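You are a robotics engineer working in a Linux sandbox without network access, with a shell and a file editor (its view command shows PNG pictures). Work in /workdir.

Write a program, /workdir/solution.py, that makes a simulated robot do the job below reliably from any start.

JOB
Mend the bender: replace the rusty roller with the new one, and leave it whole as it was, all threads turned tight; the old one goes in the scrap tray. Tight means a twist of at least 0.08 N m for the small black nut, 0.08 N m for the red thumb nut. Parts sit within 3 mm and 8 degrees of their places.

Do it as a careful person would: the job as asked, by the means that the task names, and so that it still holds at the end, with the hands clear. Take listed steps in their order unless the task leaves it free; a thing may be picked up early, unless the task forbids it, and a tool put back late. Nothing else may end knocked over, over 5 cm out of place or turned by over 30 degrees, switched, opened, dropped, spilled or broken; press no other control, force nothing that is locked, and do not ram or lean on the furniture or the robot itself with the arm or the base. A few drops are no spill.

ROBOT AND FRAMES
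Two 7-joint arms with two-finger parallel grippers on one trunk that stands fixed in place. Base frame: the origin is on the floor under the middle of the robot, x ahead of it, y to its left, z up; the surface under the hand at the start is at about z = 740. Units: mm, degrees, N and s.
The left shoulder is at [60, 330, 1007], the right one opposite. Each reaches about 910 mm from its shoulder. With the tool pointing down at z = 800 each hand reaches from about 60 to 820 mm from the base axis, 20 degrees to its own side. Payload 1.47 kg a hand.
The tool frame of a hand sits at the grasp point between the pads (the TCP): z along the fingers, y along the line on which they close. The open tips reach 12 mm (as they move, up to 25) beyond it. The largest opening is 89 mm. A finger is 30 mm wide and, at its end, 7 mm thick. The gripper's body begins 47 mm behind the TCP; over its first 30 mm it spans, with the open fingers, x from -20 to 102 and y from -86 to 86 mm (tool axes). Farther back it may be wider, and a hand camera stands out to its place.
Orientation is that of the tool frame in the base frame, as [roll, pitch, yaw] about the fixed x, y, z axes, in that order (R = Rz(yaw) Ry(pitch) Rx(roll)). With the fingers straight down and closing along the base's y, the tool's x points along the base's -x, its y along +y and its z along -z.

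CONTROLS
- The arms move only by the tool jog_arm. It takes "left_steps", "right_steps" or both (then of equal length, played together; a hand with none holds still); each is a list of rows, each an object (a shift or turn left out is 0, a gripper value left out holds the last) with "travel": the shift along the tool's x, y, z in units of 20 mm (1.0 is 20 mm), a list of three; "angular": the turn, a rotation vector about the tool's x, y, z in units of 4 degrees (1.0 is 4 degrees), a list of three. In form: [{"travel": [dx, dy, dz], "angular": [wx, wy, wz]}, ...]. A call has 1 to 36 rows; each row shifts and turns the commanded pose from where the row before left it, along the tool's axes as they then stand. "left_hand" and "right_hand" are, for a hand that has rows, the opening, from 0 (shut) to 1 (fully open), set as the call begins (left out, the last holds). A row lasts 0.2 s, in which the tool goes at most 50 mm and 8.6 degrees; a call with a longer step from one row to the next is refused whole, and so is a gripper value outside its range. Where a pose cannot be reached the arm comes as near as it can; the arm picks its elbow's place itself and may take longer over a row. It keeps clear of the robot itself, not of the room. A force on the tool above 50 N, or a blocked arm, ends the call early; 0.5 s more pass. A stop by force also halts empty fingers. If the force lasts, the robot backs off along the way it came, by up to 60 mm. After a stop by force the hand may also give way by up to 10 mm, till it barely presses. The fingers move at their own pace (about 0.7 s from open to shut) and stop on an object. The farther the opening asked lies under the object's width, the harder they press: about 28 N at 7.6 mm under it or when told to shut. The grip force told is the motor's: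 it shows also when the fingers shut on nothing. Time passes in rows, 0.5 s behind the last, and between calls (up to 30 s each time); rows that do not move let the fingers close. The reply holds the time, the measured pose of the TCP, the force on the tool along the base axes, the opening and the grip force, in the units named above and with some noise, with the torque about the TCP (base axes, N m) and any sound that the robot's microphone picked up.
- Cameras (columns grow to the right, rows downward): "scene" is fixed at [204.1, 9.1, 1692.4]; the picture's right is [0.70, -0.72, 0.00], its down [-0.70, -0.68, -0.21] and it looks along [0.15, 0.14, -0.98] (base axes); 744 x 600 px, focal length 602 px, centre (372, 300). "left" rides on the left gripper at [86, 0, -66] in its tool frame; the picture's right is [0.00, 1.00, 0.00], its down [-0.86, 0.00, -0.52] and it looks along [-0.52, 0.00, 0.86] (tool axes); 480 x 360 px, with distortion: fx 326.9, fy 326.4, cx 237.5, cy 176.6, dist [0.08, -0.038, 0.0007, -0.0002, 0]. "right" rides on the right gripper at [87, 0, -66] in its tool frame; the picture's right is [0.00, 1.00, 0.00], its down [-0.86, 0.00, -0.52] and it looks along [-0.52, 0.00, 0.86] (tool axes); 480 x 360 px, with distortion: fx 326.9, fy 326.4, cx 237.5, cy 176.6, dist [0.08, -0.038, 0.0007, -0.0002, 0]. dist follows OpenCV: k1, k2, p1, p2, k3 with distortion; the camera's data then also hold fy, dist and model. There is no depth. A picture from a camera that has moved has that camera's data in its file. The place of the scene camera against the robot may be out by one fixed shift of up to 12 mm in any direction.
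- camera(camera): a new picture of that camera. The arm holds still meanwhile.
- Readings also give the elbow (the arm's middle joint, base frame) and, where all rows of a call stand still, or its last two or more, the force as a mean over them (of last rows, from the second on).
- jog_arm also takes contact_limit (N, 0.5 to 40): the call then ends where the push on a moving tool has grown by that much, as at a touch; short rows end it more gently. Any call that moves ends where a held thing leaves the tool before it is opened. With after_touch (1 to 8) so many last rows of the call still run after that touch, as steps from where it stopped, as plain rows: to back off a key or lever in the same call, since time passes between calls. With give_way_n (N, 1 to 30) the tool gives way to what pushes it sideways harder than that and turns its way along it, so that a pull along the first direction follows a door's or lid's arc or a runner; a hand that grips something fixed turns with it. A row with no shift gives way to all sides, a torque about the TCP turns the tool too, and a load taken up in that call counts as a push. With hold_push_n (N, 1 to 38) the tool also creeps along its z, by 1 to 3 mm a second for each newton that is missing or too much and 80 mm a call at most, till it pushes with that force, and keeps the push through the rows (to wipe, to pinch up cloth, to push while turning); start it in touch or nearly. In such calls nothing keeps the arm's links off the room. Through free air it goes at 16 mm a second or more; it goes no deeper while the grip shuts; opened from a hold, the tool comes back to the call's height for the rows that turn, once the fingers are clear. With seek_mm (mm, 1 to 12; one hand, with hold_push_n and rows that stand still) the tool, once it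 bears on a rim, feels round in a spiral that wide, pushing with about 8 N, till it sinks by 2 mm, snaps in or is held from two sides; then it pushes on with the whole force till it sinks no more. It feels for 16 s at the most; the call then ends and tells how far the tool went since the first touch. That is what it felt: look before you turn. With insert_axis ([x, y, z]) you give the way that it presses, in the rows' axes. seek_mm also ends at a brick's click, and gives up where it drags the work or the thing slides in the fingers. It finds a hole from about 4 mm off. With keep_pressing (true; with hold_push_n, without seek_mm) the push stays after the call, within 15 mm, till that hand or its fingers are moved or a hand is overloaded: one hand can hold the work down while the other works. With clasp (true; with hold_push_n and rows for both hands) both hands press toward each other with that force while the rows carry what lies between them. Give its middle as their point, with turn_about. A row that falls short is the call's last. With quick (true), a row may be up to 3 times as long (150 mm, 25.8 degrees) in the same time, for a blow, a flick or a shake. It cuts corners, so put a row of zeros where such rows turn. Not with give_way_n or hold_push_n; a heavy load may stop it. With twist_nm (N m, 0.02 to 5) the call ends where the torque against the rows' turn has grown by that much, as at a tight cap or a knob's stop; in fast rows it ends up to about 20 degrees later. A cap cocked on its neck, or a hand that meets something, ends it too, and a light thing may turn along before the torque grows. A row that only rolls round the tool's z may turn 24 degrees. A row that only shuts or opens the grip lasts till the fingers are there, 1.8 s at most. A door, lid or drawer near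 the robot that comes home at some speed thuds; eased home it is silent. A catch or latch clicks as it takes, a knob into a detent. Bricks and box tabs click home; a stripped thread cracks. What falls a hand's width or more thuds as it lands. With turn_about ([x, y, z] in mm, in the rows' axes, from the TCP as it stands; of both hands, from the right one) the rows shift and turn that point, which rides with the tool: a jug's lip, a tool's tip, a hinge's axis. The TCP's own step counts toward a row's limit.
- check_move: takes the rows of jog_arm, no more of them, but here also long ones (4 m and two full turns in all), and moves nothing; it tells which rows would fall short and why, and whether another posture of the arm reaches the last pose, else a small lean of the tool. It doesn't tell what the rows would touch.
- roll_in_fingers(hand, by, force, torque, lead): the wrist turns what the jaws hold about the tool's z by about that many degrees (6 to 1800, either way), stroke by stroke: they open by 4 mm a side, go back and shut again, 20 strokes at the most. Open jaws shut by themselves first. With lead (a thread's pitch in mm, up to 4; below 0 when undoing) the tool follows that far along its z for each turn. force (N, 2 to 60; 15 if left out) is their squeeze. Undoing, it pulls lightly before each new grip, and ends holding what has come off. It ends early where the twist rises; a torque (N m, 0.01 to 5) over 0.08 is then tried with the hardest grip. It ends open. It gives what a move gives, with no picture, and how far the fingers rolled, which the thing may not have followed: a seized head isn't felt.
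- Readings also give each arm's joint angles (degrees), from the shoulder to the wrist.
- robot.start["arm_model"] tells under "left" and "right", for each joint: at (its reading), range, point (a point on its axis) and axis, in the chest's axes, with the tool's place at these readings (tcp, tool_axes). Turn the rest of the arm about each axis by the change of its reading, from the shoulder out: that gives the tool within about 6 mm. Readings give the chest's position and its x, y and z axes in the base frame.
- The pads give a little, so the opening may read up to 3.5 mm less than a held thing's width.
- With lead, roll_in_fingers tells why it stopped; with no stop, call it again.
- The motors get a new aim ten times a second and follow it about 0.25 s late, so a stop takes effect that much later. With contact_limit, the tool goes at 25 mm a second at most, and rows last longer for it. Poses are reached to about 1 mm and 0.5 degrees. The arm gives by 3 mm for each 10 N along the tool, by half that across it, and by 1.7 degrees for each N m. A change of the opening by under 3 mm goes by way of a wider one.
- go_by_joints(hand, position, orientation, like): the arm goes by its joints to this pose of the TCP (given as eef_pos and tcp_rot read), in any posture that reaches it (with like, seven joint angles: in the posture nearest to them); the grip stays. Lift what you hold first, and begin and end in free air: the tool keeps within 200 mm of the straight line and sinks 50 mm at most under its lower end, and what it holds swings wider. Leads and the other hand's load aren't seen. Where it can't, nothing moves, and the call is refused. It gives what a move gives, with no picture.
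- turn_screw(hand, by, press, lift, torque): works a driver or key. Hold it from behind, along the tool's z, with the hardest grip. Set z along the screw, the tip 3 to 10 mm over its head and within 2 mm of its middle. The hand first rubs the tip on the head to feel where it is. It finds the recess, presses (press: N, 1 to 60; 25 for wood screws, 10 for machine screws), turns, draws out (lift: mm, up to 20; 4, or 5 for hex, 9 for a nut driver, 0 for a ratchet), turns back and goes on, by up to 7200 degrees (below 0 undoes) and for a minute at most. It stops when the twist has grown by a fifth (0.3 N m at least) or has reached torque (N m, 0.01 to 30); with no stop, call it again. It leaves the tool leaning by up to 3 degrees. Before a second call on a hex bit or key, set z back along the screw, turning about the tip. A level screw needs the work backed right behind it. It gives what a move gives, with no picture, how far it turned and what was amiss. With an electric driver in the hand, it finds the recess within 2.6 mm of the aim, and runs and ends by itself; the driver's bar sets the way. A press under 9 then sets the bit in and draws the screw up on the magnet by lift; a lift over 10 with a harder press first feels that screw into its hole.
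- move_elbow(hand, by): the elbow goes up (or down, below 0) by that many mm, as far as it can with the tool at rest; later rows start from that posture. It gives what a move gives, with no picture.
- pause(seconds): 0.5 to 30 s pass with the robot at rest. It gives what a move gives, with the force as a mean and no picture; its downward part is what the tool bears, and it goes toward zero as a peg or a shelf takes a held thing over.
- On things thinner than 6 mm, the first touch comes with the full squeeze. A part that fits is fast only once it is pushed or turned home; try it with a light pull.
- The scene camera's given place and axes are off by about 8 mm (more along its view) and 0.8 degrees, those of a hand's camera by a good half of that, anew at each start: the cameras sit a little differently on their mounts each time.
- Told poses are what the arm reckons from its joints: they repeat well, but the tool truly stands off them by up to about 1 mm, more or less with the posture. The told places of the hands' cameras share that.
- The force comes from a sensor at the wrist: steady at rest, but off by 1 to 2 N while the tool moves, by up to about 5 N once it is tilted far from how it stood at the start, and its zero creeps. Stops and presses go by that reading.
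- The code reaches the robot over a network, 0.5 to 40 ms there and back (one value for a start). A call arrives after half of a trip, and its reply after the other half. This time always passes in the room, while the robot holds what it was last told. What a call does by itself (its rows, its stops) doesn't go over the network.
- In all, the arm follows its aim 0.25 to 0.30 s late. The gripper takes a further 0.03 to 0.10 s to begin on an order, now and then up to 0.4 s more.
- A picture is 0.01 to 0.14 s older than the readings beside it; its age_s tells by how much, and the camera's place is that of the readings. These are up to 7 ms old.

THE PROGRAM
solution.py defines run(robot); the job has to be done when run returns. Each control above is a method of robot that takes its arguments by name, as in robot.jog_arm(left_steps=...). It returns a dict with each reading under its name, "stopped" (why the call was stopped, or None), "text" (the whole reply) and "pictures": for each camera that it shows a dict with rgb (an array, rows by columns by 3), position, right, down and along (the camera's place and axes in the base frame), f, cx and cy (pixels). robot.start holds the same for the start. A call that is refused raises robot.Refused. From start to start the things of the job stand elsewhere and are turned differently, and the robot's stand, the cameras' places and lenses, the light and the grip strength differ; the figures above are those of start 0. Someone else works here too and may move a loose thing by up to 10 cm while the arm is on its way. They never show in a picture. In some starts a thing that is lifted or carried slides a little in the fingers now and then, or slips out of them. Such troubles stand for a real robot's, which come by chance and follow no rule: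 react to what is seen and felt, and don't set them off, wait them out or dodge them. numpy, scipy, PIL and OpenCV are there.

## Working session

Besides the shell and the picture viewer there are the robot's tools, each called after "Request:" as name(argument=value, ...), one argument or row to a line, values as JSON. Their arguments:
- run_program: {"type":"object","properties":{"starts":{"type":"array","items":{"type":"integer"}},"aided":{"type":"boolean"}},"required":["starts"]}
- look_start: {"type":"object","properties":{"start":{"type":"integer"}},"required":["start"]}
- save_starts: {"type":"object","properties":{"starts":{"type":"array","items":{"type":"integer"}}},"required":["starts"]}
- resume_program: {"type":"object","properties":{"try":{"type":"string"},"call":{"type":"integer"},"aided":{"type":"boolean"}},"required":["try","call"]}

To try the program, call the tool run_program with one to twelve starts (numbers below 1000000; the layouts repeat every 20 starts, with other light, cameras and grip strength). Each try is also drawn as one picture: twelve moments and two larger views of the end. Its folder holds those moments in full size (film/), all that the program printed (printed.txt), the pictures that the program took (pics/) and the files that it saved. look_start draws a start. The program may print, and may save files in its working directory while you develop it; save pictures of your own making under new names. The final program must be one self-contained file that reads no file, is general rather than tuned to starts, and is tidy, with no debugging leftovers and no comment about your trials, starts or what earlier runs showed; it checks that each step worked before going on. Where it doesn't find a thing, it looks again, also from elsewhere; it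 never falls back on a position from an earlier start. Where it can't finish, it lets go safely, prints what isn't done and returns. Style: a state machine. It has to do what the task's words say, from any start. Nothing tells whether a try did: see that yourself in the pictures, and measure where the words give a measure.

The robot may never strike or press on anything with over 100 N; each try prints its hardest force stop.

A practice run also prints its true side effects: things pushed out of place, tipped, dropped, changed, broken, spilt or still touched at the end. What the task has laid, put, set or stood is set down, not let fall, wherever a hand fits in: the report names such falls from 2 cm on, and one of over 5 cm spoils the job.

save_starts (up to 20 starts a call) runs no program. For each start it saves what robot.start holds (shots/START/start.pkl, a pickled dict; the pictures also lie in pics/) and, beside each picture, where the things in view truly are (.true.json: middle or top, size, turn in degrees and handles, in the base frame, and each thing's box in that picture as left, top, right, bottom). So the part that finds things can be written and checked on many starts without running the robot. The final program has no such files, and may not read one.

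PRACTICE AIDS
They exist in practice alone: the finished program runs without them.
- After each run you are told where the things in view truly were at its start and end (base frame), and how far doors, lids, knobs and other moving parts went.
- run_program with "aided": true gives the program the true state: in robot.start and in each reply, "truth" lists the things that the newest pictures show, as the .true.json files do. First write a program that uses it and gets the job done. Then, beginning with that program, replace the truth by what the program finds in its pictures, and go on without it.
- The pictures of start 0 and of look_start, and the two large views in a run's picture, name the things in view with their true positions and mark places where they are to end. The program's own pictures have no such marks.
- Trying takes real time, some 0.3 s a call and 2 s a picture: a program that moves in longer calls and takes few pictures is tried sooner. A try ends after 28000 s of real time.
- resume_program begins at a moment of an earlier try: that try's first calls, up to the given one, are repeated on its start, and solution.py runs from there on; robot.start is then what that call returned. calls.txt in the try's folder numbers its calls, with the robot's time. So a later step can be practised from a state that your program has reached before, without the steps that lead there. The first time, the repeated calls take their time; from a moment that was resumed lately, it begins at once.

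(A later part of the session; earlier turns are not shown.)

Request:
run_program(
  starts=[8,2,21,23,27,32,33,36,38,39,35,30],
  aided=true,
)

```text
start 8: the program ran to its end; ended at 641 s after 255 calls; force stops 0; side effects: none; picture: runs/019_start8/film.png
truly, at the start (base frame, mm): new roller middle [251.0, 5.0, 758.0], turned 173.0 degrees; brass guide roller middle [376.0, 53.0, 767.0], turned -90.0 degrees; brass guide roller middle [376.0, -13.0, 767.0], turned -90.0 degrees; crank middle [353.0, -15.0, 805.0], turned -90.0 degrees; white spacer middle [353.0, 20.0, 802.0], turned -90.0 degrees; small black nut middle [376.0, 53.0, 779.0], turned -90.0 degrees; small black nut middle [376.0, -13.0, 779.0], turned -90.0 degrees; red thumb nut middle [353.0, 20.0, 813.0], turned -90.0 degrees; rusty roller middle [353.0, 20.0, 778.0], turned -90.0 degrees; scrap top [380.0, 206.0, 744.0], turned -101.0 degrees; scrap tray middle [380.0, 206.0, 754.0], turned -101.0 degrees; bender leaflet middle [654.0, 20.0, 873.0], turned -87.0 degrees; knob carton middle [433.0, -300.0, 752.0], turned -96.0 degrees; pickup carton middle [518.0, -290.0, 753.0], turned -86.0 degrees; pick carton middle [353.0, -290.0, 749.0], turned -82.0 degrees; wax tin middle [273.0, -300.0, 749.0], turned -90.0 degrees
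truly, at the end (base frame, mm): new roller middle [353.0, 20.0, 778.0], turned -179.0 degrees; brass guide roller middle [376.0, 53.0, 767.0], turned -90.0 degrees; brass guide roller middle [376.0, -13.0, 767.0], turned -90.0 degrees; crank middle [353.0, -15.0, 805.0], turned -90.0 degrees; white spacer middle [353.0, 20.0, 802.0], turned 115.0 degrees; small black nut middle [376.0, 53.0, 779.0], turned -90.0 degrees; small black nut middle [376.0, -13.0, 779.0], turned -90.0 degrees; red thumb nut middle [353.0, 20.0, 813.0], turned -91.0 degrees; rusty roller middle [380.0, 206.0, 762.0], turned -121.0 degrees; scrap top [380.0, 206.0, 744.0], turned -101.0 degrees; pick carton middle [353.0, -290.0, 749.0], turned -82.0 degrees; wax tin middle [273.0, -300.0, 749.0], turned -90.0 degrees; knob carton middle [433.0, -300.0, 752.0], turned -96.0 degrees; scrap tray middle [380.0, 206.0, 754.0], turned -101.0 degrees; pickup carton middle [518.0, -290.0, 753.0], turned -86.0 degrees; bender leaflet middle [654.0, 20.0, 873.0], turned -87.0 degrees
truly, parts that move: blue card box inner wall turns from 90 (shut) to 0 (open) degrees: 0 at the start, 0 to 0 on the way, 0 at the end
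The bender is mended and the rusty roller is in the scrap tray.

start 2: the program ran to its end; ended at 656 s after 267 calls; force stops 0; side effects: none; picture: runs/019_start2/film.png
truly, at the start (base frame, mm): new roller middle [536.0, -17.0, 758.0], turned 98.0 degrees; brass guide roller middle [426.0, 103.0, 767.0], turned -90.0 degrees; brass guide roller middle [426.0, 37.0, 767.0], turned -90.0 degrees; crank middle [403.0, 35.0, 805.0], turned -90.0 degrees; white spacer middle [403.0, 70.0, 802.0], turned -90.0 degrees; small black nut middle [426.0, 103.0, 779.0], turned -90.0 degrees; small black nut middle [426.0, 37.0, 779.0], turned -90.0 degrees; red thumb nut middle [403.0, 70.0, 813.0], turned -90.0 degrees; rusty roller middle [403.0, 70.0, 778.0], turned -90.0 degrees; scrap top [329.0, 254.0, 744.0], turned -68.0 degrees; scrap tray middle [329.0, 254.0, 754.0], turned -68.0 degrees; pick carton middle [403.0, -240.0, 749.0], turned -82.0 degrees; wax tin middle [323.0, -250.0, 749.0], turned -90.0 degrees; bender leaflet middle [703.0, 129.0, 873.0], turned -94.0 degrees; knob carton middle [483.0, -250.0, 752.0], turned -96.0 degrees; pickup carton middle [568.0, -240.0, 753.0], turned -86.0 degrees
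truly, at the end (base frame, mm): new roller middle [403.0, 70.0, 778.0], turned 90.0 degrees; brass guide roller middle [426.0, 103.0, 767.0], turned -90.0 degrees; brass guide roller middle [426.0, 37.0, 767.0], turned -90.0 degrees; crank middle [403.0, 35.0, 805.0], turned -91.0 degrees; white spacer middle [403.0, 70.0, 802.0], turned 89.0 degrees; small black nut middle [426.0, 103.0, 779.0], turned -90.0 degrees; small black nut middle [426.0, 37.0, 779.0], turned -90.0 degrees; red thumb nut middle [403.0, 70.0, 813.0], turned -91.0 degrees; rusty roller middle [328.0, 255.0, 762.0], turned -115.0 degrees; scrap top [329.0, 254.0, 744.0], turned -68.0 degrees; pick carton middle [403.0, -240.0, 749.0], turned -82.0 degrees; wax tin middle [323.0, -250.0, 749.0], turned -90.0 degrees; knob carton middle [483.0, -250.0, 752.0], turned -96.0 degrees; scrap tray middle [329.0, 254.0, 754.0], turned -68.0 degrees; pickup carton middle [568.0, -240.0, 753.0], turned -86.0 degrees
truly, parts that move: blue card box inner wall turns from 90 (shut) to 0 (open) degrees: 0 at the start, 0 to 0 on the way, 0 at the end
The bender is mended and the rusty roller is in the scrap tray.

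start 21: the program ran to its end; ended at 623 s after 241 calls; force stops 0; side effects: none; picture: runs/019_start21/film.png
truly, at the start (base frame, mm): new roller middle [438.0, 119.0, 758.0], turned 168.0 degrees; brass guide roller middle [376.0, 53.0, 767.0], turned -90.0 degrees; brass guide roller middle [376.0, -13.0, 767.0], turned -90.0 degrees; crank middle [353.0, -15.0, 805.0], turned -90.0 degrees; white spacer middle [353.0, 20.0, 802.0], turned -90.0 degrees; small black nut middle [376.0, 53.0, 779.0], turned -90.0 degrees; small black nut middle [376.0, -13.0, 779.0], turned -90.0 degrees; red thumb nut middle [353.0, 20.0, 813.0], turned -90.0 degrees; rusty roller middle [353.0, 20.0, 778.0], turned -90.0 degrees; scrap top [307.0, 247.0, 744.0], turned -60.0 degrees; bender leaflet middle [592.0, 130.0, 873.0], turned -91.0 degrees; scrap tray middle [307.0, 247.0, 754.0], turned -60.0 degrees; pick carton middle [353.0, -290.0, 749.0], turned -82.0 degrees; knob carton middle [433.0, -300.0, 752.0], turned -96.0 degrees; pickup carton middle [518.0, -290.0, 753.0], turned -86.0 degrees; wax tin middle [273.0, -300.0, 749.0], turned -90.0 degrees
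truly, at the end (base frame, mm): new roller middle [353.0, 20.0, 778.0], turned -180.0 degrees; brass guide roller middle [376.0, 53.0, 767.0], turned -90.0 degrees; brass guide roller middle [376.0, -13.0, 767.0], turned -90.0 degrees; crank middle [353.0, -15.0, 805.0], turned -90.0 degrees; white spacer middle [353.0, 20.0, 802.0], turned 59.0 degrees; small black nut middle [376.0, 53.0, 779.0], turned -90.0 degrees; small black nut middle [376.0, -13.0, 779.0], turned -90.0 degrees; red thumb nut middle [353.0, 20.0, 813.0], turned -91.0 degrees; rusty roller middle [308.0, 247.0, 762.0], turned -113.0 degrees; scrap top [307.0, 247.0, 744.0], turned -60.0 degrees; pick carton middle [353.0, -290.0, 749.0], turned -82.0 degrees; wax tin middle [273.0, -300.0, 749.0], turned -90.0 degrees; knob carton middle [433.0, -300.0, 752.0], turned -96.0 degrees; bender leaflet middle [592.0, 130.0, 873.0], turned -91.0 degrees; pickup carton middle [518.0, -290.0, 753.0], turned -86.0 degrees
The bender is mended and the rusty roller is in the scrap tray.

start 23: the program ran to its end; ended at 629 s after 259 calls; force stops 0; side effects: none; picture: runs/019_start23/film.png
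truly, at the start (base frame, mm): new roller middle [255.0, -102.0, 758.0], turned 53.0 degrees; brass guide roller middle [376.0, 153.0, 767.0], turned -90.0 degrees; brass guide roller middle [376.0, 87.0, 767.0], turned -90.0 degrees; crank middle [353.0, 85.0, 805.0], turned -90.0 degrees; white spacer middle [353.0, 120.0, 802.0], turned -90.0 degrees; small black nut middle [376.0, 153.0, 779.0], turned -90.0 degrees; small black nut middle [376.0, 87.0, 779.0], turned -90.0 degrees; red thumb nut middle [353.0, 120.0, 813.0], turned -90.0 degrees; rusty roller middle [353.0, 120.0, 778.0], turned -90.0 degrees; scrap top [353.0, 367.0, 744.0], turned -73.0 degrees; scrap tray middle [353.0, 367.0, 754.0], turned -73.0 degrees; pickup carton middle [518.0, -190.0, 753.0], turned -86.0 degrees; knob carton middle [433.0, -200.0, 752.0], turned -96.0 degrees; pick carton middle [353.0, -190.0, 749.0], turned -82.0 degrees; bender leaflet middle [656.0, 227.0, 873.0], turned -92.0 degrees; wax tin middle [273.0, -200.0, 749.0], turned -90.0 degrees
truly, at the end (base frame, mm): new roller middle [353.0, 120.0, 778.0], turned 90.0 degrees; brass guide roller middle [376.0, 153.0, 767.0], turned -90.0 degrees; brass guide roller middle [376.0, 87.0, 767.0], turned -90.0 degrees; crank middle [353.0, 86.0, 805.0], turned -90.0 degrees; white spacer middle [353.0, 120.0, 802.0], turned 99.0 degrees; small black nut middle [376.0, 153.0, 779.0], turned -90.0 degrees; small black nut middle [376.0, 87.0, 779.0], turned -90.0 degrees; red thumb nut middle [353.0, 120.0, 813.0], turned -91.0 degrees; rusty roller middle [353.0, 367.0, 762.0], turned -113.0 degrees; scrap top [353.0, 367.0, 744.0], turned -73.0 degrees; pick carton middle [353.0, -190.0, 749.0], turned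 -82.0 degrees; wax tin middle [273.0, -200.0, 749.0], turned -90.0 degrees; knob carton middle [433.0, -200.0, 752.0], turned -96.0 degrees; pickup carton middle [518.0, -190.0, 753.0], turned -86.0 degrees
truly, parts that move: blue card box inner wall turns from 90 (shut) to 0 (open) degrees: 0 at the start, 0 to 0 on the way, 0 at the end; blue card box wall top turns from 90 (shut) to 0 (open) degrees: 0 at the start, 0 to 0 on the way, 0 at the end; blue card box left front ear turns from 90 (shut) to 0 (open) degrees: -0 at the start, -0 to -0 on the way, -0 at the end; blue card box right front ear turns from 90 (shut) to 0 (open) degrees: -0 at the start, -0 to -0 on the way, -0 at the end
scrap: the arm fell short
The bender is mended and the rusty roller is in the scrap tray.

start 27: the program ran to its end; ended at 637 s after 252 calls; force stops 0; side effects: none; picture: runs/019_start27/film.png
truly, at the start (base frame, mm): new roller middle [310.0, 130.0, 758.0], turned -6.0 degrees; brass guide roller middle [376.0, 53.0, 767.0], turned -90.0 degrees; brass guide roller middle [376.0, -13.0, 767.0], turned -90.0 degrees; crank middle [353.0, -15.0, 805.0], turned -90.0 degrees; white spacer middle [353.0, 20.0, 802.0], turned -90.0 degrees; small black nut middle [376.0, 53.0, 779.0], turned -90.0 degrees; small black nut middle [376.0, -13.0, 779.0], turned -90.0 degrees; red thumb nut middle [353.0, 20.0, 813.0], turned -90.0 degrees; rusty roller middle [353.0, 20.0, 778.0], turned -90.0 degrees; scrap top [304.0, 251.0, 744.0], turned -124.0 degrees; bender leaflet middle [581.0, 146.0, 873.0], turned -92.0 degrees; knob carton middle [433.0, -300.0, 752.0], turned -96.0 degrees; pickup carton middle [518.0, -290.0, 753.0],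 turned -86.0 degrees; scrap tray middle [304.0, 251.0, 754.0], turned -124.0 degrees; pick carton middle [353.0, -290.0, 749.0], turned -82.0 degrees; wax tin middle [273.0, -300.0, 749.0], turned -90.0 degrees
truly, at the end (base frame, mm): new roller middle [353.0, 20.0, 778.0], turned 1.0 degrees; brass guide roller middle [376.0, 53.0, 767.0], turned -90.0 degrees; brass guide roller middle [376.0, -13.0, 767.0], turned -90.0 degrees; crank middle [354.0, -15.0, 805.0], turned -89.0 degrees; white spacer middle [353.0, 20.0, 802.0], turned 155.0 degrees; small black nut middle [376.0, 53.0, 779.0], turned -90.0 degrees; small black nut middle [376.0, -13.0, 779.0], turned -90.0 degrees; red thumb nut middle [353.0, 20.0, 813.0], turned -90.0 degrees; rusty roller middle [305.0, 252.0, 762.0], turned -113.0 degrees; scrap top [304.0, 251.0, 744.0], turned -124.0 degrees; pick carton middle [353.0, -290.0, 749.0], turned -82.0 degrees; wax tin middle [273.0, -300.0, 749.0], turned -90.0 degrees; knob carton middle [433.0, -300.0, 752.0], turned -96.0 degrees; bender leaflet middle [581.0, 146.0, 873.0], turned -92.0 degrees; pickup carton middle [518.0, -290.0, 753.0], turned -86.0 degrees
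The bender is mended and the rusty roller is in the scrap tray.

start 32: the program ran to its end; ended at 646 s after 242 calls; force stops 0; side effects: none; picture: runs/019_start32/film.png
truly, at the start (base frame, mm): new roller middle [293.0, -115.0, 758.0], turned -124.0 degrees; brass guide roller middle [376.0, 53.0, 767.0], turned -90.0 degrees; brass guide roller middle [376.0, -13.0, 767.0], turned -90.0 degrees; crank middle [353.0, -14.0, 805.0], turned -90.0 degrees; white spacer middle [353.0, 20.0, 802.0], turned -90.0 degrees; small black nut middle [376.0, 53.0, 779.0], turned -90.0 degrees; small black nut middle [376.0, -13.0, 779.0], turned -90.0 degrees; red thumb nut middle [353.0, 20.0, 813.0], turned -90.0 degrees; rusty roller middle [353.0, 20.0, 778.0], turned -90.0 degrees; scrap top [386.0, 224.0, 744.0], turned -114.0 degrees; scrap tray middle [386.0, 224.0, 754.0], turned -114.0 degrees; bender leaflet middle [658.0, 130.0, 873.0], turned -92.0 degrees; pick carton middle [353.0, -290.0, 749.0], turned -82.0 degrees; knob carton middle [433.0, -300.0, 752.0], turned -96.0 degrees; wax tin middle [273.0, -300.0, 749.0], turned -90.0 degrees; pickup carton middle [518.0, -290.0, 753.0], turned -86.0 degrees
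truly, at the end (base frame, mm): new roller middle [353.0, 20.0, 778.0], turned -89.0 degrees; brass guide roller middle [376.0, 53.0, 767.0], turned -90.0 degrees; brass guide roller middle [376.0, -13.0, 767.0], turned -90.0 degrees; crank middle [354.0, -14.0, 805.0], turned -89.0 degrees; small black nut middle [376.0, 53.0, 779.0], turned -90.0 degrees; small black nut middle [376.0, -13.0, 779.0], turned -90.0 degrees; red thumb nut middle [353.0, 20.0, 813.0], turned -46.0 degrees; rusty roller middle [385.0, 224.0, 762.0], turned -120.0 degrees; scrap top [386.0, 224.0, 744.0], turned -114.0 degrees; pick carton middle [353.0, -290.0, 749.0], turned -82.0 degrees; wax tin middle [273.0, -300.0, 749.0], turned -90.0 degrees; knob carton middle [433.0, -300.0, 752.0], turned -96.0 degrees; pickup carton middle [518.0, -290.0, 753.0], turned -86.0 degrees
truly, parts that move: blue card box inner wall turns from 90 (shut) to 0 (open) degrees: 0 at the start, 0 to 0 on the way, 0 at the end; blue card box wall top turns from 90 (shut) to 0 (open) degrees: 0 at the start, 0 to 0 on the way, 0 at the end; blue card box right front ear turns from 90 (shut) to 0 (open) degrees: -0 at the start, -0 to -0 on the way, -0 at the end
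The bender is mended and the rusty roller is in the scrap tray.

start 33: the program ran to its end; ended at 630 s after 244 calls; force stops 0; side effects: none; picture: runs/019_start33/film.png
truly, at the start (base frame, mm): new roller middle [298.0, 164.0, 758.0], turned 148.0 degrees; brass guide roller middle [426.0, 103.0, 767.0], turned -90.0 degrees; brass guide roller middle [426.0, 37.0, 767.0], turned -90.0 degrees; crank middle [403.0, 35.0, 805.0], turned -90.0 degrees; white spacer middle [403.0, 70.0, 802.0], turned -90.0 degrees; small black nut middle [426.0, 103.0, 779.0], turned -90.0 degrees; small black nut middle [426.0, 37.0, 779.0], turned -90.0 degrees; red thumb nut middle [403.0, 70.0, 813.0], turned -90.0 degrees; rusty roller middle [403.0, 70.0, 778.0], turned -90.0 degrees; scrap top [437.0, 294.0, 744.0], turned -118.0 degrees; scrap tray middle [437.0, 294.0, 754.0], turned -118.0 degrees; knob carton middle [483.0, -250.0, 752.0], turned -96.0 degrees; pickup carton middle [568.0, -240.0, 753.0], turned -86.0 degrees; pick carton middle [403.0, -240.0, 749.0], turned -82.0 degrees; bender leaflet middle [727.0, 139.0, 873.0], turned -81.0 degrees; blue card box inner wall middle [453.0, -371.0, 741.0], turned to 0.0 degrees (shut 90.0, open 0.0)
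truly, at the end (base frame, mm): new roller middle [403.0, 70.0, 778.0], turned -180.0 degrees; brass guide roller middle [426.0, 103.0, 767.0], turned -90.0 degrees; brass guide roller middle [426.0, 37.0, 767.0], turned -90.0 degrees; crank middle [403.0, 35.0, 805.0], turned -90.0 degrees; white spacer middle [403.0, 70.0, 802.0], turned 104.0 degrees; small black nut middle [426.0, 103.0, 779.0], turned -90.0 degrees; small black nut middle [426.0, 37.0, 779.0], turned -90.0 degrees; red thumb nut middle [403.0, 70.0, 813.0], turned -91.0 degrees; rusty roller middle [435.0, 291.0, 762.0], turned -121.0 degrees; scrap top [437.0, 294.0, 744.0], turned -118.0 degrees; pick carton middle [403.0, -240.0, 749.0], turned -82.0 degrees; wax tin middle [323.0, -250.0, 749.0], turned -90.0 degrees; knob carton middle [483.0, -250.0, 752.0], turned -96.0 degrees; pickup carton middle [568.0, -240.0, 753.0], turned -86.0 degrees
truly, parts that move: blue card box inner wall turns from 90 (shut) to 0 (open) degrees: 0 at the start, 0 to 0 on the way, 0 at the end
The bender is mended and the rusty roller is in the scrap tray.

start 36: the program ran to its end; ended at 635 s after 244 calls; force stops 0; side effects: none; picture: runs/019_start36/film.png
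truly, at the start (base frame, mm): new roller middle [288.0, -41.0, 758.0], turned 117.0 degrees; brass guide roller middle [376.0, 103.0, 767.0], turned -90.0 degrees; brass guide roller middle [376.0, 37.0, 767.0], turned -90.0 degrees; crank middle [353.0, 35.0, 805.0], turned -90.0 degrees; white spacer middle [353.0, 70.0, 802.0], turned -90.0 degrees; small black nut middle [376.0, 103.0, 779.0], turned -90.0 degrees; small black nut middle [376.0, 37.0, 779.0], turned -90.0 degrees; red thumb nut middle [353.0, 70.0, 813.0], turned -90.0 degrees; rusty roller middle [353.0, 70.0, 778.0], turned -90.0 degrees; scrap top [364.0, 298.0, 744.0], turned -99.0 degrees; knob carton middle [433.0, -250.0, 752.0], turned -96.0 degrees; pickup carton middle [518.0, -240.0, 753.0], turned -86.0 degrees; scrap tray middle [364.0, 298.0, 754.0], turned -99.0 degrees; bender leaflet middle [676.0, 216.0, 873.0], turned -100.0 degrees; blue card box inner wall middle [403.0, -371.0, 741.0], turned to 0.0 degrees (shut 90.0, open 0.0)
truly, at the end (base frame, mm): new roller middle [353.0, 70.0, 778.0], turned 90.0 degrees; brass guide roller middle [376.0, 103.0, 767.0], turned -90.0 degrees; brass guide roller middle [376.0, 37.0, 767.0], turned -90.0 degrees; crank middle [353.0, 35.0, 805.0], turned -91.0 degrees; white spacer middle [353.0, 70.0, 802.0], turned 142.0 degrees; small black nut middle [376.0, 103.0, 779.0], turned -90.0 degrees; small black nut middle [376.0, 37.0, 779.0], turned -90.0 degrees; red thumb nut middle [353.0, 70.0, 813.0], turned -91.0 degrees; rusty roller middle [364.0, 299.0, 762.0], turned -116.0 degrees; scrap top [364.0, 298.0, 744.0], turned -99.0 degrees; pick carton middle [353.0, -240.0, 749.0], turned -82.0 degrees; wax tin middle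 [273.0, -250.0, 749.0], turned -90.0 degrees; knob carton middle [433.0, -250.0, 752.0], turned -96.0 degrees; pickup carton middle [518.0, -240.0, 753.0], turned -86.0 degrees
truly, parts that move: blue card box inner wall turns from 90 (shut) to 0 (open) degrees: 0 at the start, 0 to 0 on the way, 0 at the end
The bender is mended and the rusty roller is in the scrap tray.

start 38: the program ran to its end; ended at 636 s after 240 calls; force stops 0; side effects: none; picture: runs/019_start38/film.png
truly, at the start (base frame, mm): new roller middle [501.0, -9.0, 758.0], turned -2.0 degrees; brass guide roller middle [376.0, 53.0, 767.0], turned -90.0 degrees; brass guide roller middle [376.0, -13.0, 767.0], turned -90.0 degrees; crank middle [353.0, -14.0, 805.0], turned -90.0 degrees; white spacer middle [353.0, 20.0, 802.0], turned -90.0 degrees; small black nut middle [376.0, 53.0, 779.0], turned -90.0 degrees; small black nut middle [376.0, -13.0, 779.0], turned -90.0 degrees; red thumb nut middle [353.0, 20.0, 813.0], turned -90.0 degrees; rusty roller middle [353.0, 20.0, 778.0], turned -90.0 degrees; scrap top [397.0, 221.0, 744.0], turned -87.0 degrees; scrap tray middle [397.0, 221.0, 754.0], turned -87.0 degrees; knob carton middle [433.0, -300.0, 752.0], turned -96.0 degrees; pickup carton middle [518.0, -290.0, 753.0], turned -86.0 degrees; pick carton middle [353.0, -290.0, 749.0], turned -82.0 degrees; bender leaflet middle [640.0, 91.0, 873.0], turned -89.0 degrees; wax tin middle [273.0, -300.0, 749.0], turned -90.0 degrees
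truly, at the end (base frame, mm): new roller middle [353.0, 20.0, 778.0], turned 0.0 degrees; brass guide roller middle [376.0, 53.0, 767.0], turned -90.0 degrees; brass guide roller middle [376.0, -13.0, 767.0], turned -90.0 degrees; crank middle [353.0, -15.0, 805.0], turned -90.0 degrees; small black nut middle [376.0, 53.0, 779.0], turned -90.0 degrees; small black nut middle [376.0, -13.0, 779.0], turned -90.0 degrees; red thumb nut middle [353.0, 20.0, 813.0], turned -91.0 degrees; rusty roller middle [397.0, 221.0, 762.0], turned -121.0 degrees; scrap top [397.0, 221.0, 744.0], turned -87.0 degrees; pick carton middle [353.0, -290.0, 749.0], turned -82.0 degrees; wax tin middle [273.0, -300.0, 749.0], turned -90.0 degrees; knob carton middle [433.0, -300.0, 752.0], turned -96.0 degrees; pickup carton middle [518.0, -290.0, 753.0], turned -86.0 degrees
truly, parts that move: blue card box inner wall turns from 90 (shut) to 0 (open) degrees: 0 at the start, 0 to 0 on the way, 0 at the end
The bender is mended and the rusty roller is in the scrap tray.

start 39: the program ran to its end; ended at 641 s after 239 calls; force stops 0; side effects: none; picture: runs/019_start39/film.png
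truly, at the start (base frame, mm): new roller middle [434.0, -143.0, 758.0], turned -20.0 degrees; brass guide roller middle [376.0, 53.0, 767.0], turned -90.0 degrees; brass guide roller middle [376.0, -13.0, 767.0], turned -90.0 degrees; crank middle [353.0, -15.0, 805.0], turned -90.0 degrees; white spacer middle [353.0, 20.0, 802.0], turned -90.0 degrees; small black nut middle [376.0, 53.0, 779.0], turned -90.0 degrees; small black nut middle [376.0, -13.0, 779.0], turned -90.0 degrees; red thumb nut middle [353.0, 20.0, 813.0], turned -90.0 degrees; rusty roller middle [353.0, 20.0, 778.0], turned -90.0 degrees; scrap top [307.0, 205.0, 744.0], turned -108.0 degrees; knob carton middle [433.0, -300.0, 752.0], turned -96.0 degrees; pickup carton middle [518.0, -290.0, 753.0], turned -86.0 degrees; pick carton middle [353.0, -290.0, 749.0], turned -82.0 degrees; bender leaflet middle [638.0, 96.0, 873.0], turned -100.0 degrees; scrap tray middle [307.0, 205.0, 754.0], turned -108.0 degrees; blue card box inner wall middle [403.0, -421.0, 741.0], turned to 0.0 degrees (shut 90.0, open 0.0)
truly, at the end (base frame, mm): new roller middle [353.0, 20.0, 778.0], turned 0.0 degrees; brass guide roller middle [376.0, 53.0, 767.0], turned -90.0 degrees; brass guide roller middle [376.0, -13.0, 767.0], turned -90.0 degrees; crank middle [353.0, -14.0, 805.0], turned -91.0 degrees; white spacer middle [353.0, 20.0, 802.0], turned 0.0 degrees; small black nut middle [376.0, 53.0, 779.0], turned -90.0 degrees; small black nut middle [376.0, -13.0, 779.0], turned -90.0 degrees; red thumb nut middle [353.0, 20.0, 813.0], turned -46.0 degrees; rusty roller middle [307.0, 205.0, 762.0], turned -115.0 degrees; scrap top [307.0, 205.0, 744.0], turned -108.0 degrees; pick carton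 middle [353.0, -290.0, 749.0], turned -82.0 degrees; wax tin middle [273.0, -300.0, 749.0], turned -90.0 degrees; knob carton middle [433.0, -300.0, 752.0], turned -96.0 degrees; scrap tray middle [307.0, 205.0, 754.0], turned -108.0 degrees; pickup carton middle [518.0, -290.0, 753.0], turned -86.0 degrees
truly, parts that move: blue card box inner wall turns from 90 (shut) to 0 (open) degrees: 0 at the start, 0 to 0 on the way, 0 at the end
The bender is mended and the rusty roller is in the scrap tray.

start 35: the program ran to its end; ended at 659 s after 270 calls; force stops 0; side effects: none; picture: runs/019_start35/film.png
truly, at the start (base frame, mm): new roller middle [717.0, -107.0, 758.0], turned -160.0 degrees; brass guide roller middle [576.0, 53.0, 767.0], turned -90.0 degrees; brass guide roller middle [576.0, -13.0, 767.0], turned -90.0 degrees; crank middle [553.0, -14.0, 805.0], turned -90.0 degrees; white spacer middle [553.0, 20.0, 802.0], turned -90.0 degrees; small black nut middle [576.0, 53.0, 779.0], turned -90.0 degrees; small black nut middle [576.0, -13.0, 779.0], turned -90.0 degrees; red thumb nut middle [553.0, 20.0, 813.0], turned -90.0 degrees; rusty roller middle [553.0, 20.0, 778.0], turned -90.0 degrees; scrap top [614.0, 260.0, 744.0], turned -87.0 degrees; scrap tray middle [614.0, 260.0, 754.0], turned -87.0 degrees; wax tin middle [473.0, -300.0, 749.0], turned -90.0 degrees; pick carton middle [553.0, -290.0, 749.0], turned -82.0 degrees
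truly, at the end (base frame, mm): new roller middle [553.0, 20.0, 778.0], turned 180.0 degrees; brass guide roller middle [576.0, 53.0, 767.0], turned -90.0 degrees; brass guide roller middle [576.0, -13.0, 767.0], turned -90.0 degrees; crank middle [553.0, -14.0, 805.0], turned -91.0 degrees; white spacer middle [553.0, 20.0, 802.0], turned 61.0 degrees; small black nut middle [576.0, 53.0, 779.0], turned -90.0 degrees; small black nut middle [576.0, -13.0, 779.0], turned -90.0 degrees; red thumb nut middle [553.0, 20.0, 813.0], turned -30.0 degrees; rusty roller middle [612.0, 257.0, 762.0], turned -133.0 degrees; scrap top [615.0, 260.0, 744.0], turned -87.0 degrees; pick carton middle [553.0, -290.0, 749.0], turned -82.0 degrees; wax tin middle [473.0, -300.0, 749.0], turned -90.0 degrees; knob carton middle [633.0, -300.0, 752.0], turned -96.0 degrees; pickup carton middle [718.0, -290.0, 753.0], turned -86.0 degrees
The bender is mended and the rusty roller is in the scrap tray.

start 30: the program ran to its end; ended at 635 s after 252 calls; force stops 0; side effects: none; picture: runs/019_start30/film.png
truly, at the start (base frame, mm): new roller middle [553.0, 51.0, 758.0], turned -75.0 degrees; brass guide roller middle [476.0, 53.0, 767.0], turned -90.0 degrees; brass guide roller middle [476.0, -13.0, 767.0], turned -90.0 degrees; crank middle [453.0, -14.0, 805.0], turned -90.0 degrees; white spacer middle [453.0, 20.0, 802.0], turned -90.0 degrees; small black nut middle [476.0, 53.0, 779.0], turned -90.0 degrees; small black nut middle [476.0, -13.0, 779.0], turned -90.0 degrees; red thumb nut middle [453.0, 20.0, 813.0], turned -90.0 degrees; rusty roller middle [453.0, 20.0, 778.0], turned -90.0 degrees; scrap top [456.0, 249.0, 744.0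], turned -109.0 degrees; pick carton middle [453.0, -290.0, 749.0], turned -82.0 degrees; wax tin middle [373.0, -300.0, 749.0], turned -90.0 degrees; knob carton middle [533.0, -300.0, 752.0], turned -96.0 degrees; scrap tray middle [456.0, 249.0, 754.0], turned -109.0 degrees; pickup carton middle [618.0, -290.0, 753.0], turned -86.0 degrees; blue card box inner wall middle [503.0, -421.0, 741.0], turned to 0.0 degrees (shut 90.0, open 0.0)
truly, at the end (base frame, mm): new roller middle [453.0, 20.0, 778.0], turned -90.0 degrees; brass guide roller middle [476.0, 53.0, 767.0], turned -90.0 degrees; brass guide roller middle [476.0, -13.0, 767.0], turned -90.0 degrees; crank middle [453.0, -14.0, 805.0], turned -90.0 degrees; white spacer middle [453.0, 20.0, 802.0], turned -175.0 degrees; small black nut middle [476.0, 53.0, 779.0], turned -90.0 degrees; small black nut middle [476.0, -13.0, 779.0], turned -90.0 degrees; red thumb nut middle [453.0, 20.0, 813.0], turned -91.0 degrees; rusty roller middle [457.0, 249.0, 762.0], turned -124.0 degrees; scrap top [456.0, 249.0, 744.0], turned -109.0 degrees; pick carton middle [453.0, -290.0, 749.0], turned -82.0 degrees; wax tin middle [373.0, -300.0, 749.0], turned -90.0 degrees; knob carton middle [533.0, -300.0, 752.0], turned -96.0 degrees; pickup carton middle [618.0, -290.0, 753.0], turned -86.0 degrees
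truly, parts that move: blue card box inner wall turns from 90 (shut) to 0 (open) degrees: 0 at the start, 0 to 0 on the way, 0 at the end; blue card box wall top turns from 90 (shut) to 0 (open) degrees: 0 at the start, 0 to 0 on the way, 0 at the end
The bender is mended and the rusty roller is in the scrap tray.
```

```bash
cd /workdir && ls && wc -l src/* && ls runs | tail -20 && cat dev/build.sh && cat dev/wrap.py
```

```text
all.txt
dev
pics
runs
shots
solution.py
src
start0
v
   73 src/a_head.py
  136 src/b_shapes.py
  133 src/c_view.py
  196 src/d_fit.py
  156 src/e_hand.py
  121 src/f_bench.py
  655 src/g_job.py
 1470 total
018_start14
018_start15
018_start17
018_start3
018_start5
018_start6
018_start7
018_start8
019_start2
019_start21
019_start23
019_start27
019_start30
019_start32
019_start33
019_start35
019_start36
019_start38
019_start39
019_start8
cd /workdir; cat src/*.py > solution.py; [ "$1" = final ] || cat dev/wrap.py >> solution.py; python3 -c "import solution" && rm -f out.txt; wc -l solution.py


# ======================= development wrapper (not part of the final program)
import builtins, pickle, time, traceback
_out = open('out.txt', 'w')
def _log(*a): builtins.print(*a, file=_out, flush=True)
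_seen = set()
def print(*a):
    _log('!!', *a); t = str(' '.join(map(str, a)))[:110]
    if t[:30] not in _seen: _seen.add(t[:30]); builtins.print(t)
np.set_printoptions(precision=2, suppress=True, linewidth=200)
class _Spy:
    def __init__(s, robot):
        s.r = robot; s.start = robot.start; s.Refused = robot.Refused; s.last = robot.start; s.log = []; s.T = {}; s.state = ''; s.n = 0; s.job = None
        s.note(robot.start)
    def note(s, r):
        for t in r.get('truth', []):
            o = s.T.get(t['name'])
            if 'centre' in t and 'yaw' in t and not any(k in t['name'] for k in ('blue', 'black', 'brass')):
                if o and (np.abs(np.subtract(o['centre'], t['centre'])).max() > 1 or abs(o['yaw'] - t['yaw']) > 2 or abs(o['tilt'] - t['tilt']) > 2):
                    _log('      TRUTH', t['name'], t['centre'], t['yaw'], 'tilt', t['tilt'], t['foot_top_z'])
                    s.T[t['name']] = t
                elif not o: s.T[t['name']] = t
    def __getattr__(s, name):
        def call(**kw):
            r = getattr(s.r, name)(**kw); s.n += 1
            if name == 'camera':
                j = s.job
                belief = {t.name: (t.place, None if t.pose is None else t.pose.copy()) for t in j.bench.things}
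                belief.update(mount=j.mount.copy(), wood=j.wood, level=j.bench.level, grasp=None if j.grasp is None else j.grasp.copy(), held=j.held and j.held.name)
                s.log.append((s.state, kw['camera'], r, {k: v for k, v in s.last.items() if k not in ('pictures', 'truth', 'arm_model')}, belief))
                _log('   #%d pic %d' % (s.n, len(s.log) - 1))
            elif name != 'check_move':
                s.last = r
                h = kw.get('hand') or ('left' if 'left_steps' in kw else 'right')
                opts = {k: (round(v, 2) if isinstance(v, float) else v) for k, v in kw.items() if not k.endswith('steps') and k not in ('hand', 'position', 'orientation', 'like')}
                rpy = r[h + '_tcp_rot']; st = stance_of(pose_of(r[h + '_eef_pos'], Rotation.from_euler('xyz', rpy, degrees=True).as_matrix()), -130)
                extra = [l for l in r['text'].split('\n') if any(k in l for k in ('leant', 'ound', 'short', 'rolled', 'out of'))]
                _log('   #%d %s %s t%.0f' % (s.n, name[:4], len(kw.get(h + '_steps', [])), r['time_s']), st.round(1), 'F', r[h + '_force'], 'Mz', r[h + '_moment'][2], 'op', r[h + '_opening'], 'J7', r[h + '_joint angles'][6], opts or '', (r['stopped'] or '')[:75], extra or '')
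            elif 'short' in r['text']: _log('   #%d check' % s.n, r['text'][-110:])
            s.note(r)
            return r
        return call
def _trace(cls, name, show=None):
    f = getattr(cls, name)
    def g(self, *a, **k):
        if show is None:
            self.robot.state = name; _log('STATE', name, self.part and self.part.name, 'cpu %.0f' % time.process_time())
            try: return f(self, *a, **k)
            except (Setback, self.robot.Refused): raise
            except Exception: _log(traceback.format_exc()); raise
        r = f(self, *a, **k); _log('     ', name, show(self, a, r)); return r
    g.__name__ = name
    setattr(cls, name, g)
def _p(p): return '%s yaw %.1f tilt %.1f' % (p[:3, 3], yaw_of(p), tilt_of(p))
for _n in 'park_left_arm find_bender survey measure_bender recover search take lift unscrew put_aside scrap tighten_guides put_on leave_on_post start_thread screw_on inspect withdraw give_up turn_crank stand_up'.split():
    if hasattr(Job, _n): _trace(Job, _n)
_trace(Job, 'seen_on_post', lambda s, a, r: '%s %s q %.2f' % (a[1].name, _p(r[0]), r[1]))
_trace(Job, 'seen_in_hand', lambda s, a, r: '%s %s (was %s) q %.2f' % (s.held.name, r[0][:3, 3], s.grasp[:3, 3], r[1]))
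_trace(Job, 'look_at_post', lambda s, a, r: _p(s.bench.bender.pose))
def _spy_fn(name, show):
    f = globals()[name]
    def g(*a, **k):
        r = f(*a, **k)
        if traceback.extract_stack(limit=2)[0].name != '<listcomp>' and traceback.extract_stack(limit=2)[0].name != 'sightings': _log('     ', name, show(a, r))
        return r
    globals()[name] = g
_spy_fn('settle', lambda a, r: '%s %s q %.2f' % (a[1].name, _p(r[0]), r[1]))
_spy_fn('sightings', lambda a, r: a[1].name + ' ' + '; '.join('%s q %.2f' % (p[:3, 3].round(), q) for p, q in r[:4]))
_spy_fn('calibrated', lambda a, r: '%s q %.2f mount %s' % (_p(r[0]), r[1], a[0][0].mount[:3, 3]))
def run(robot):
    spy = _Spy(robot); spy.job = job = Job(spy)
    try: job.run()
    finally:
        pickle.dump(spy.log, open('log.pkl', 'wb')); _log('END cpu %.0f setbacks %d' % (time.process_time(), job.setbacks))
```

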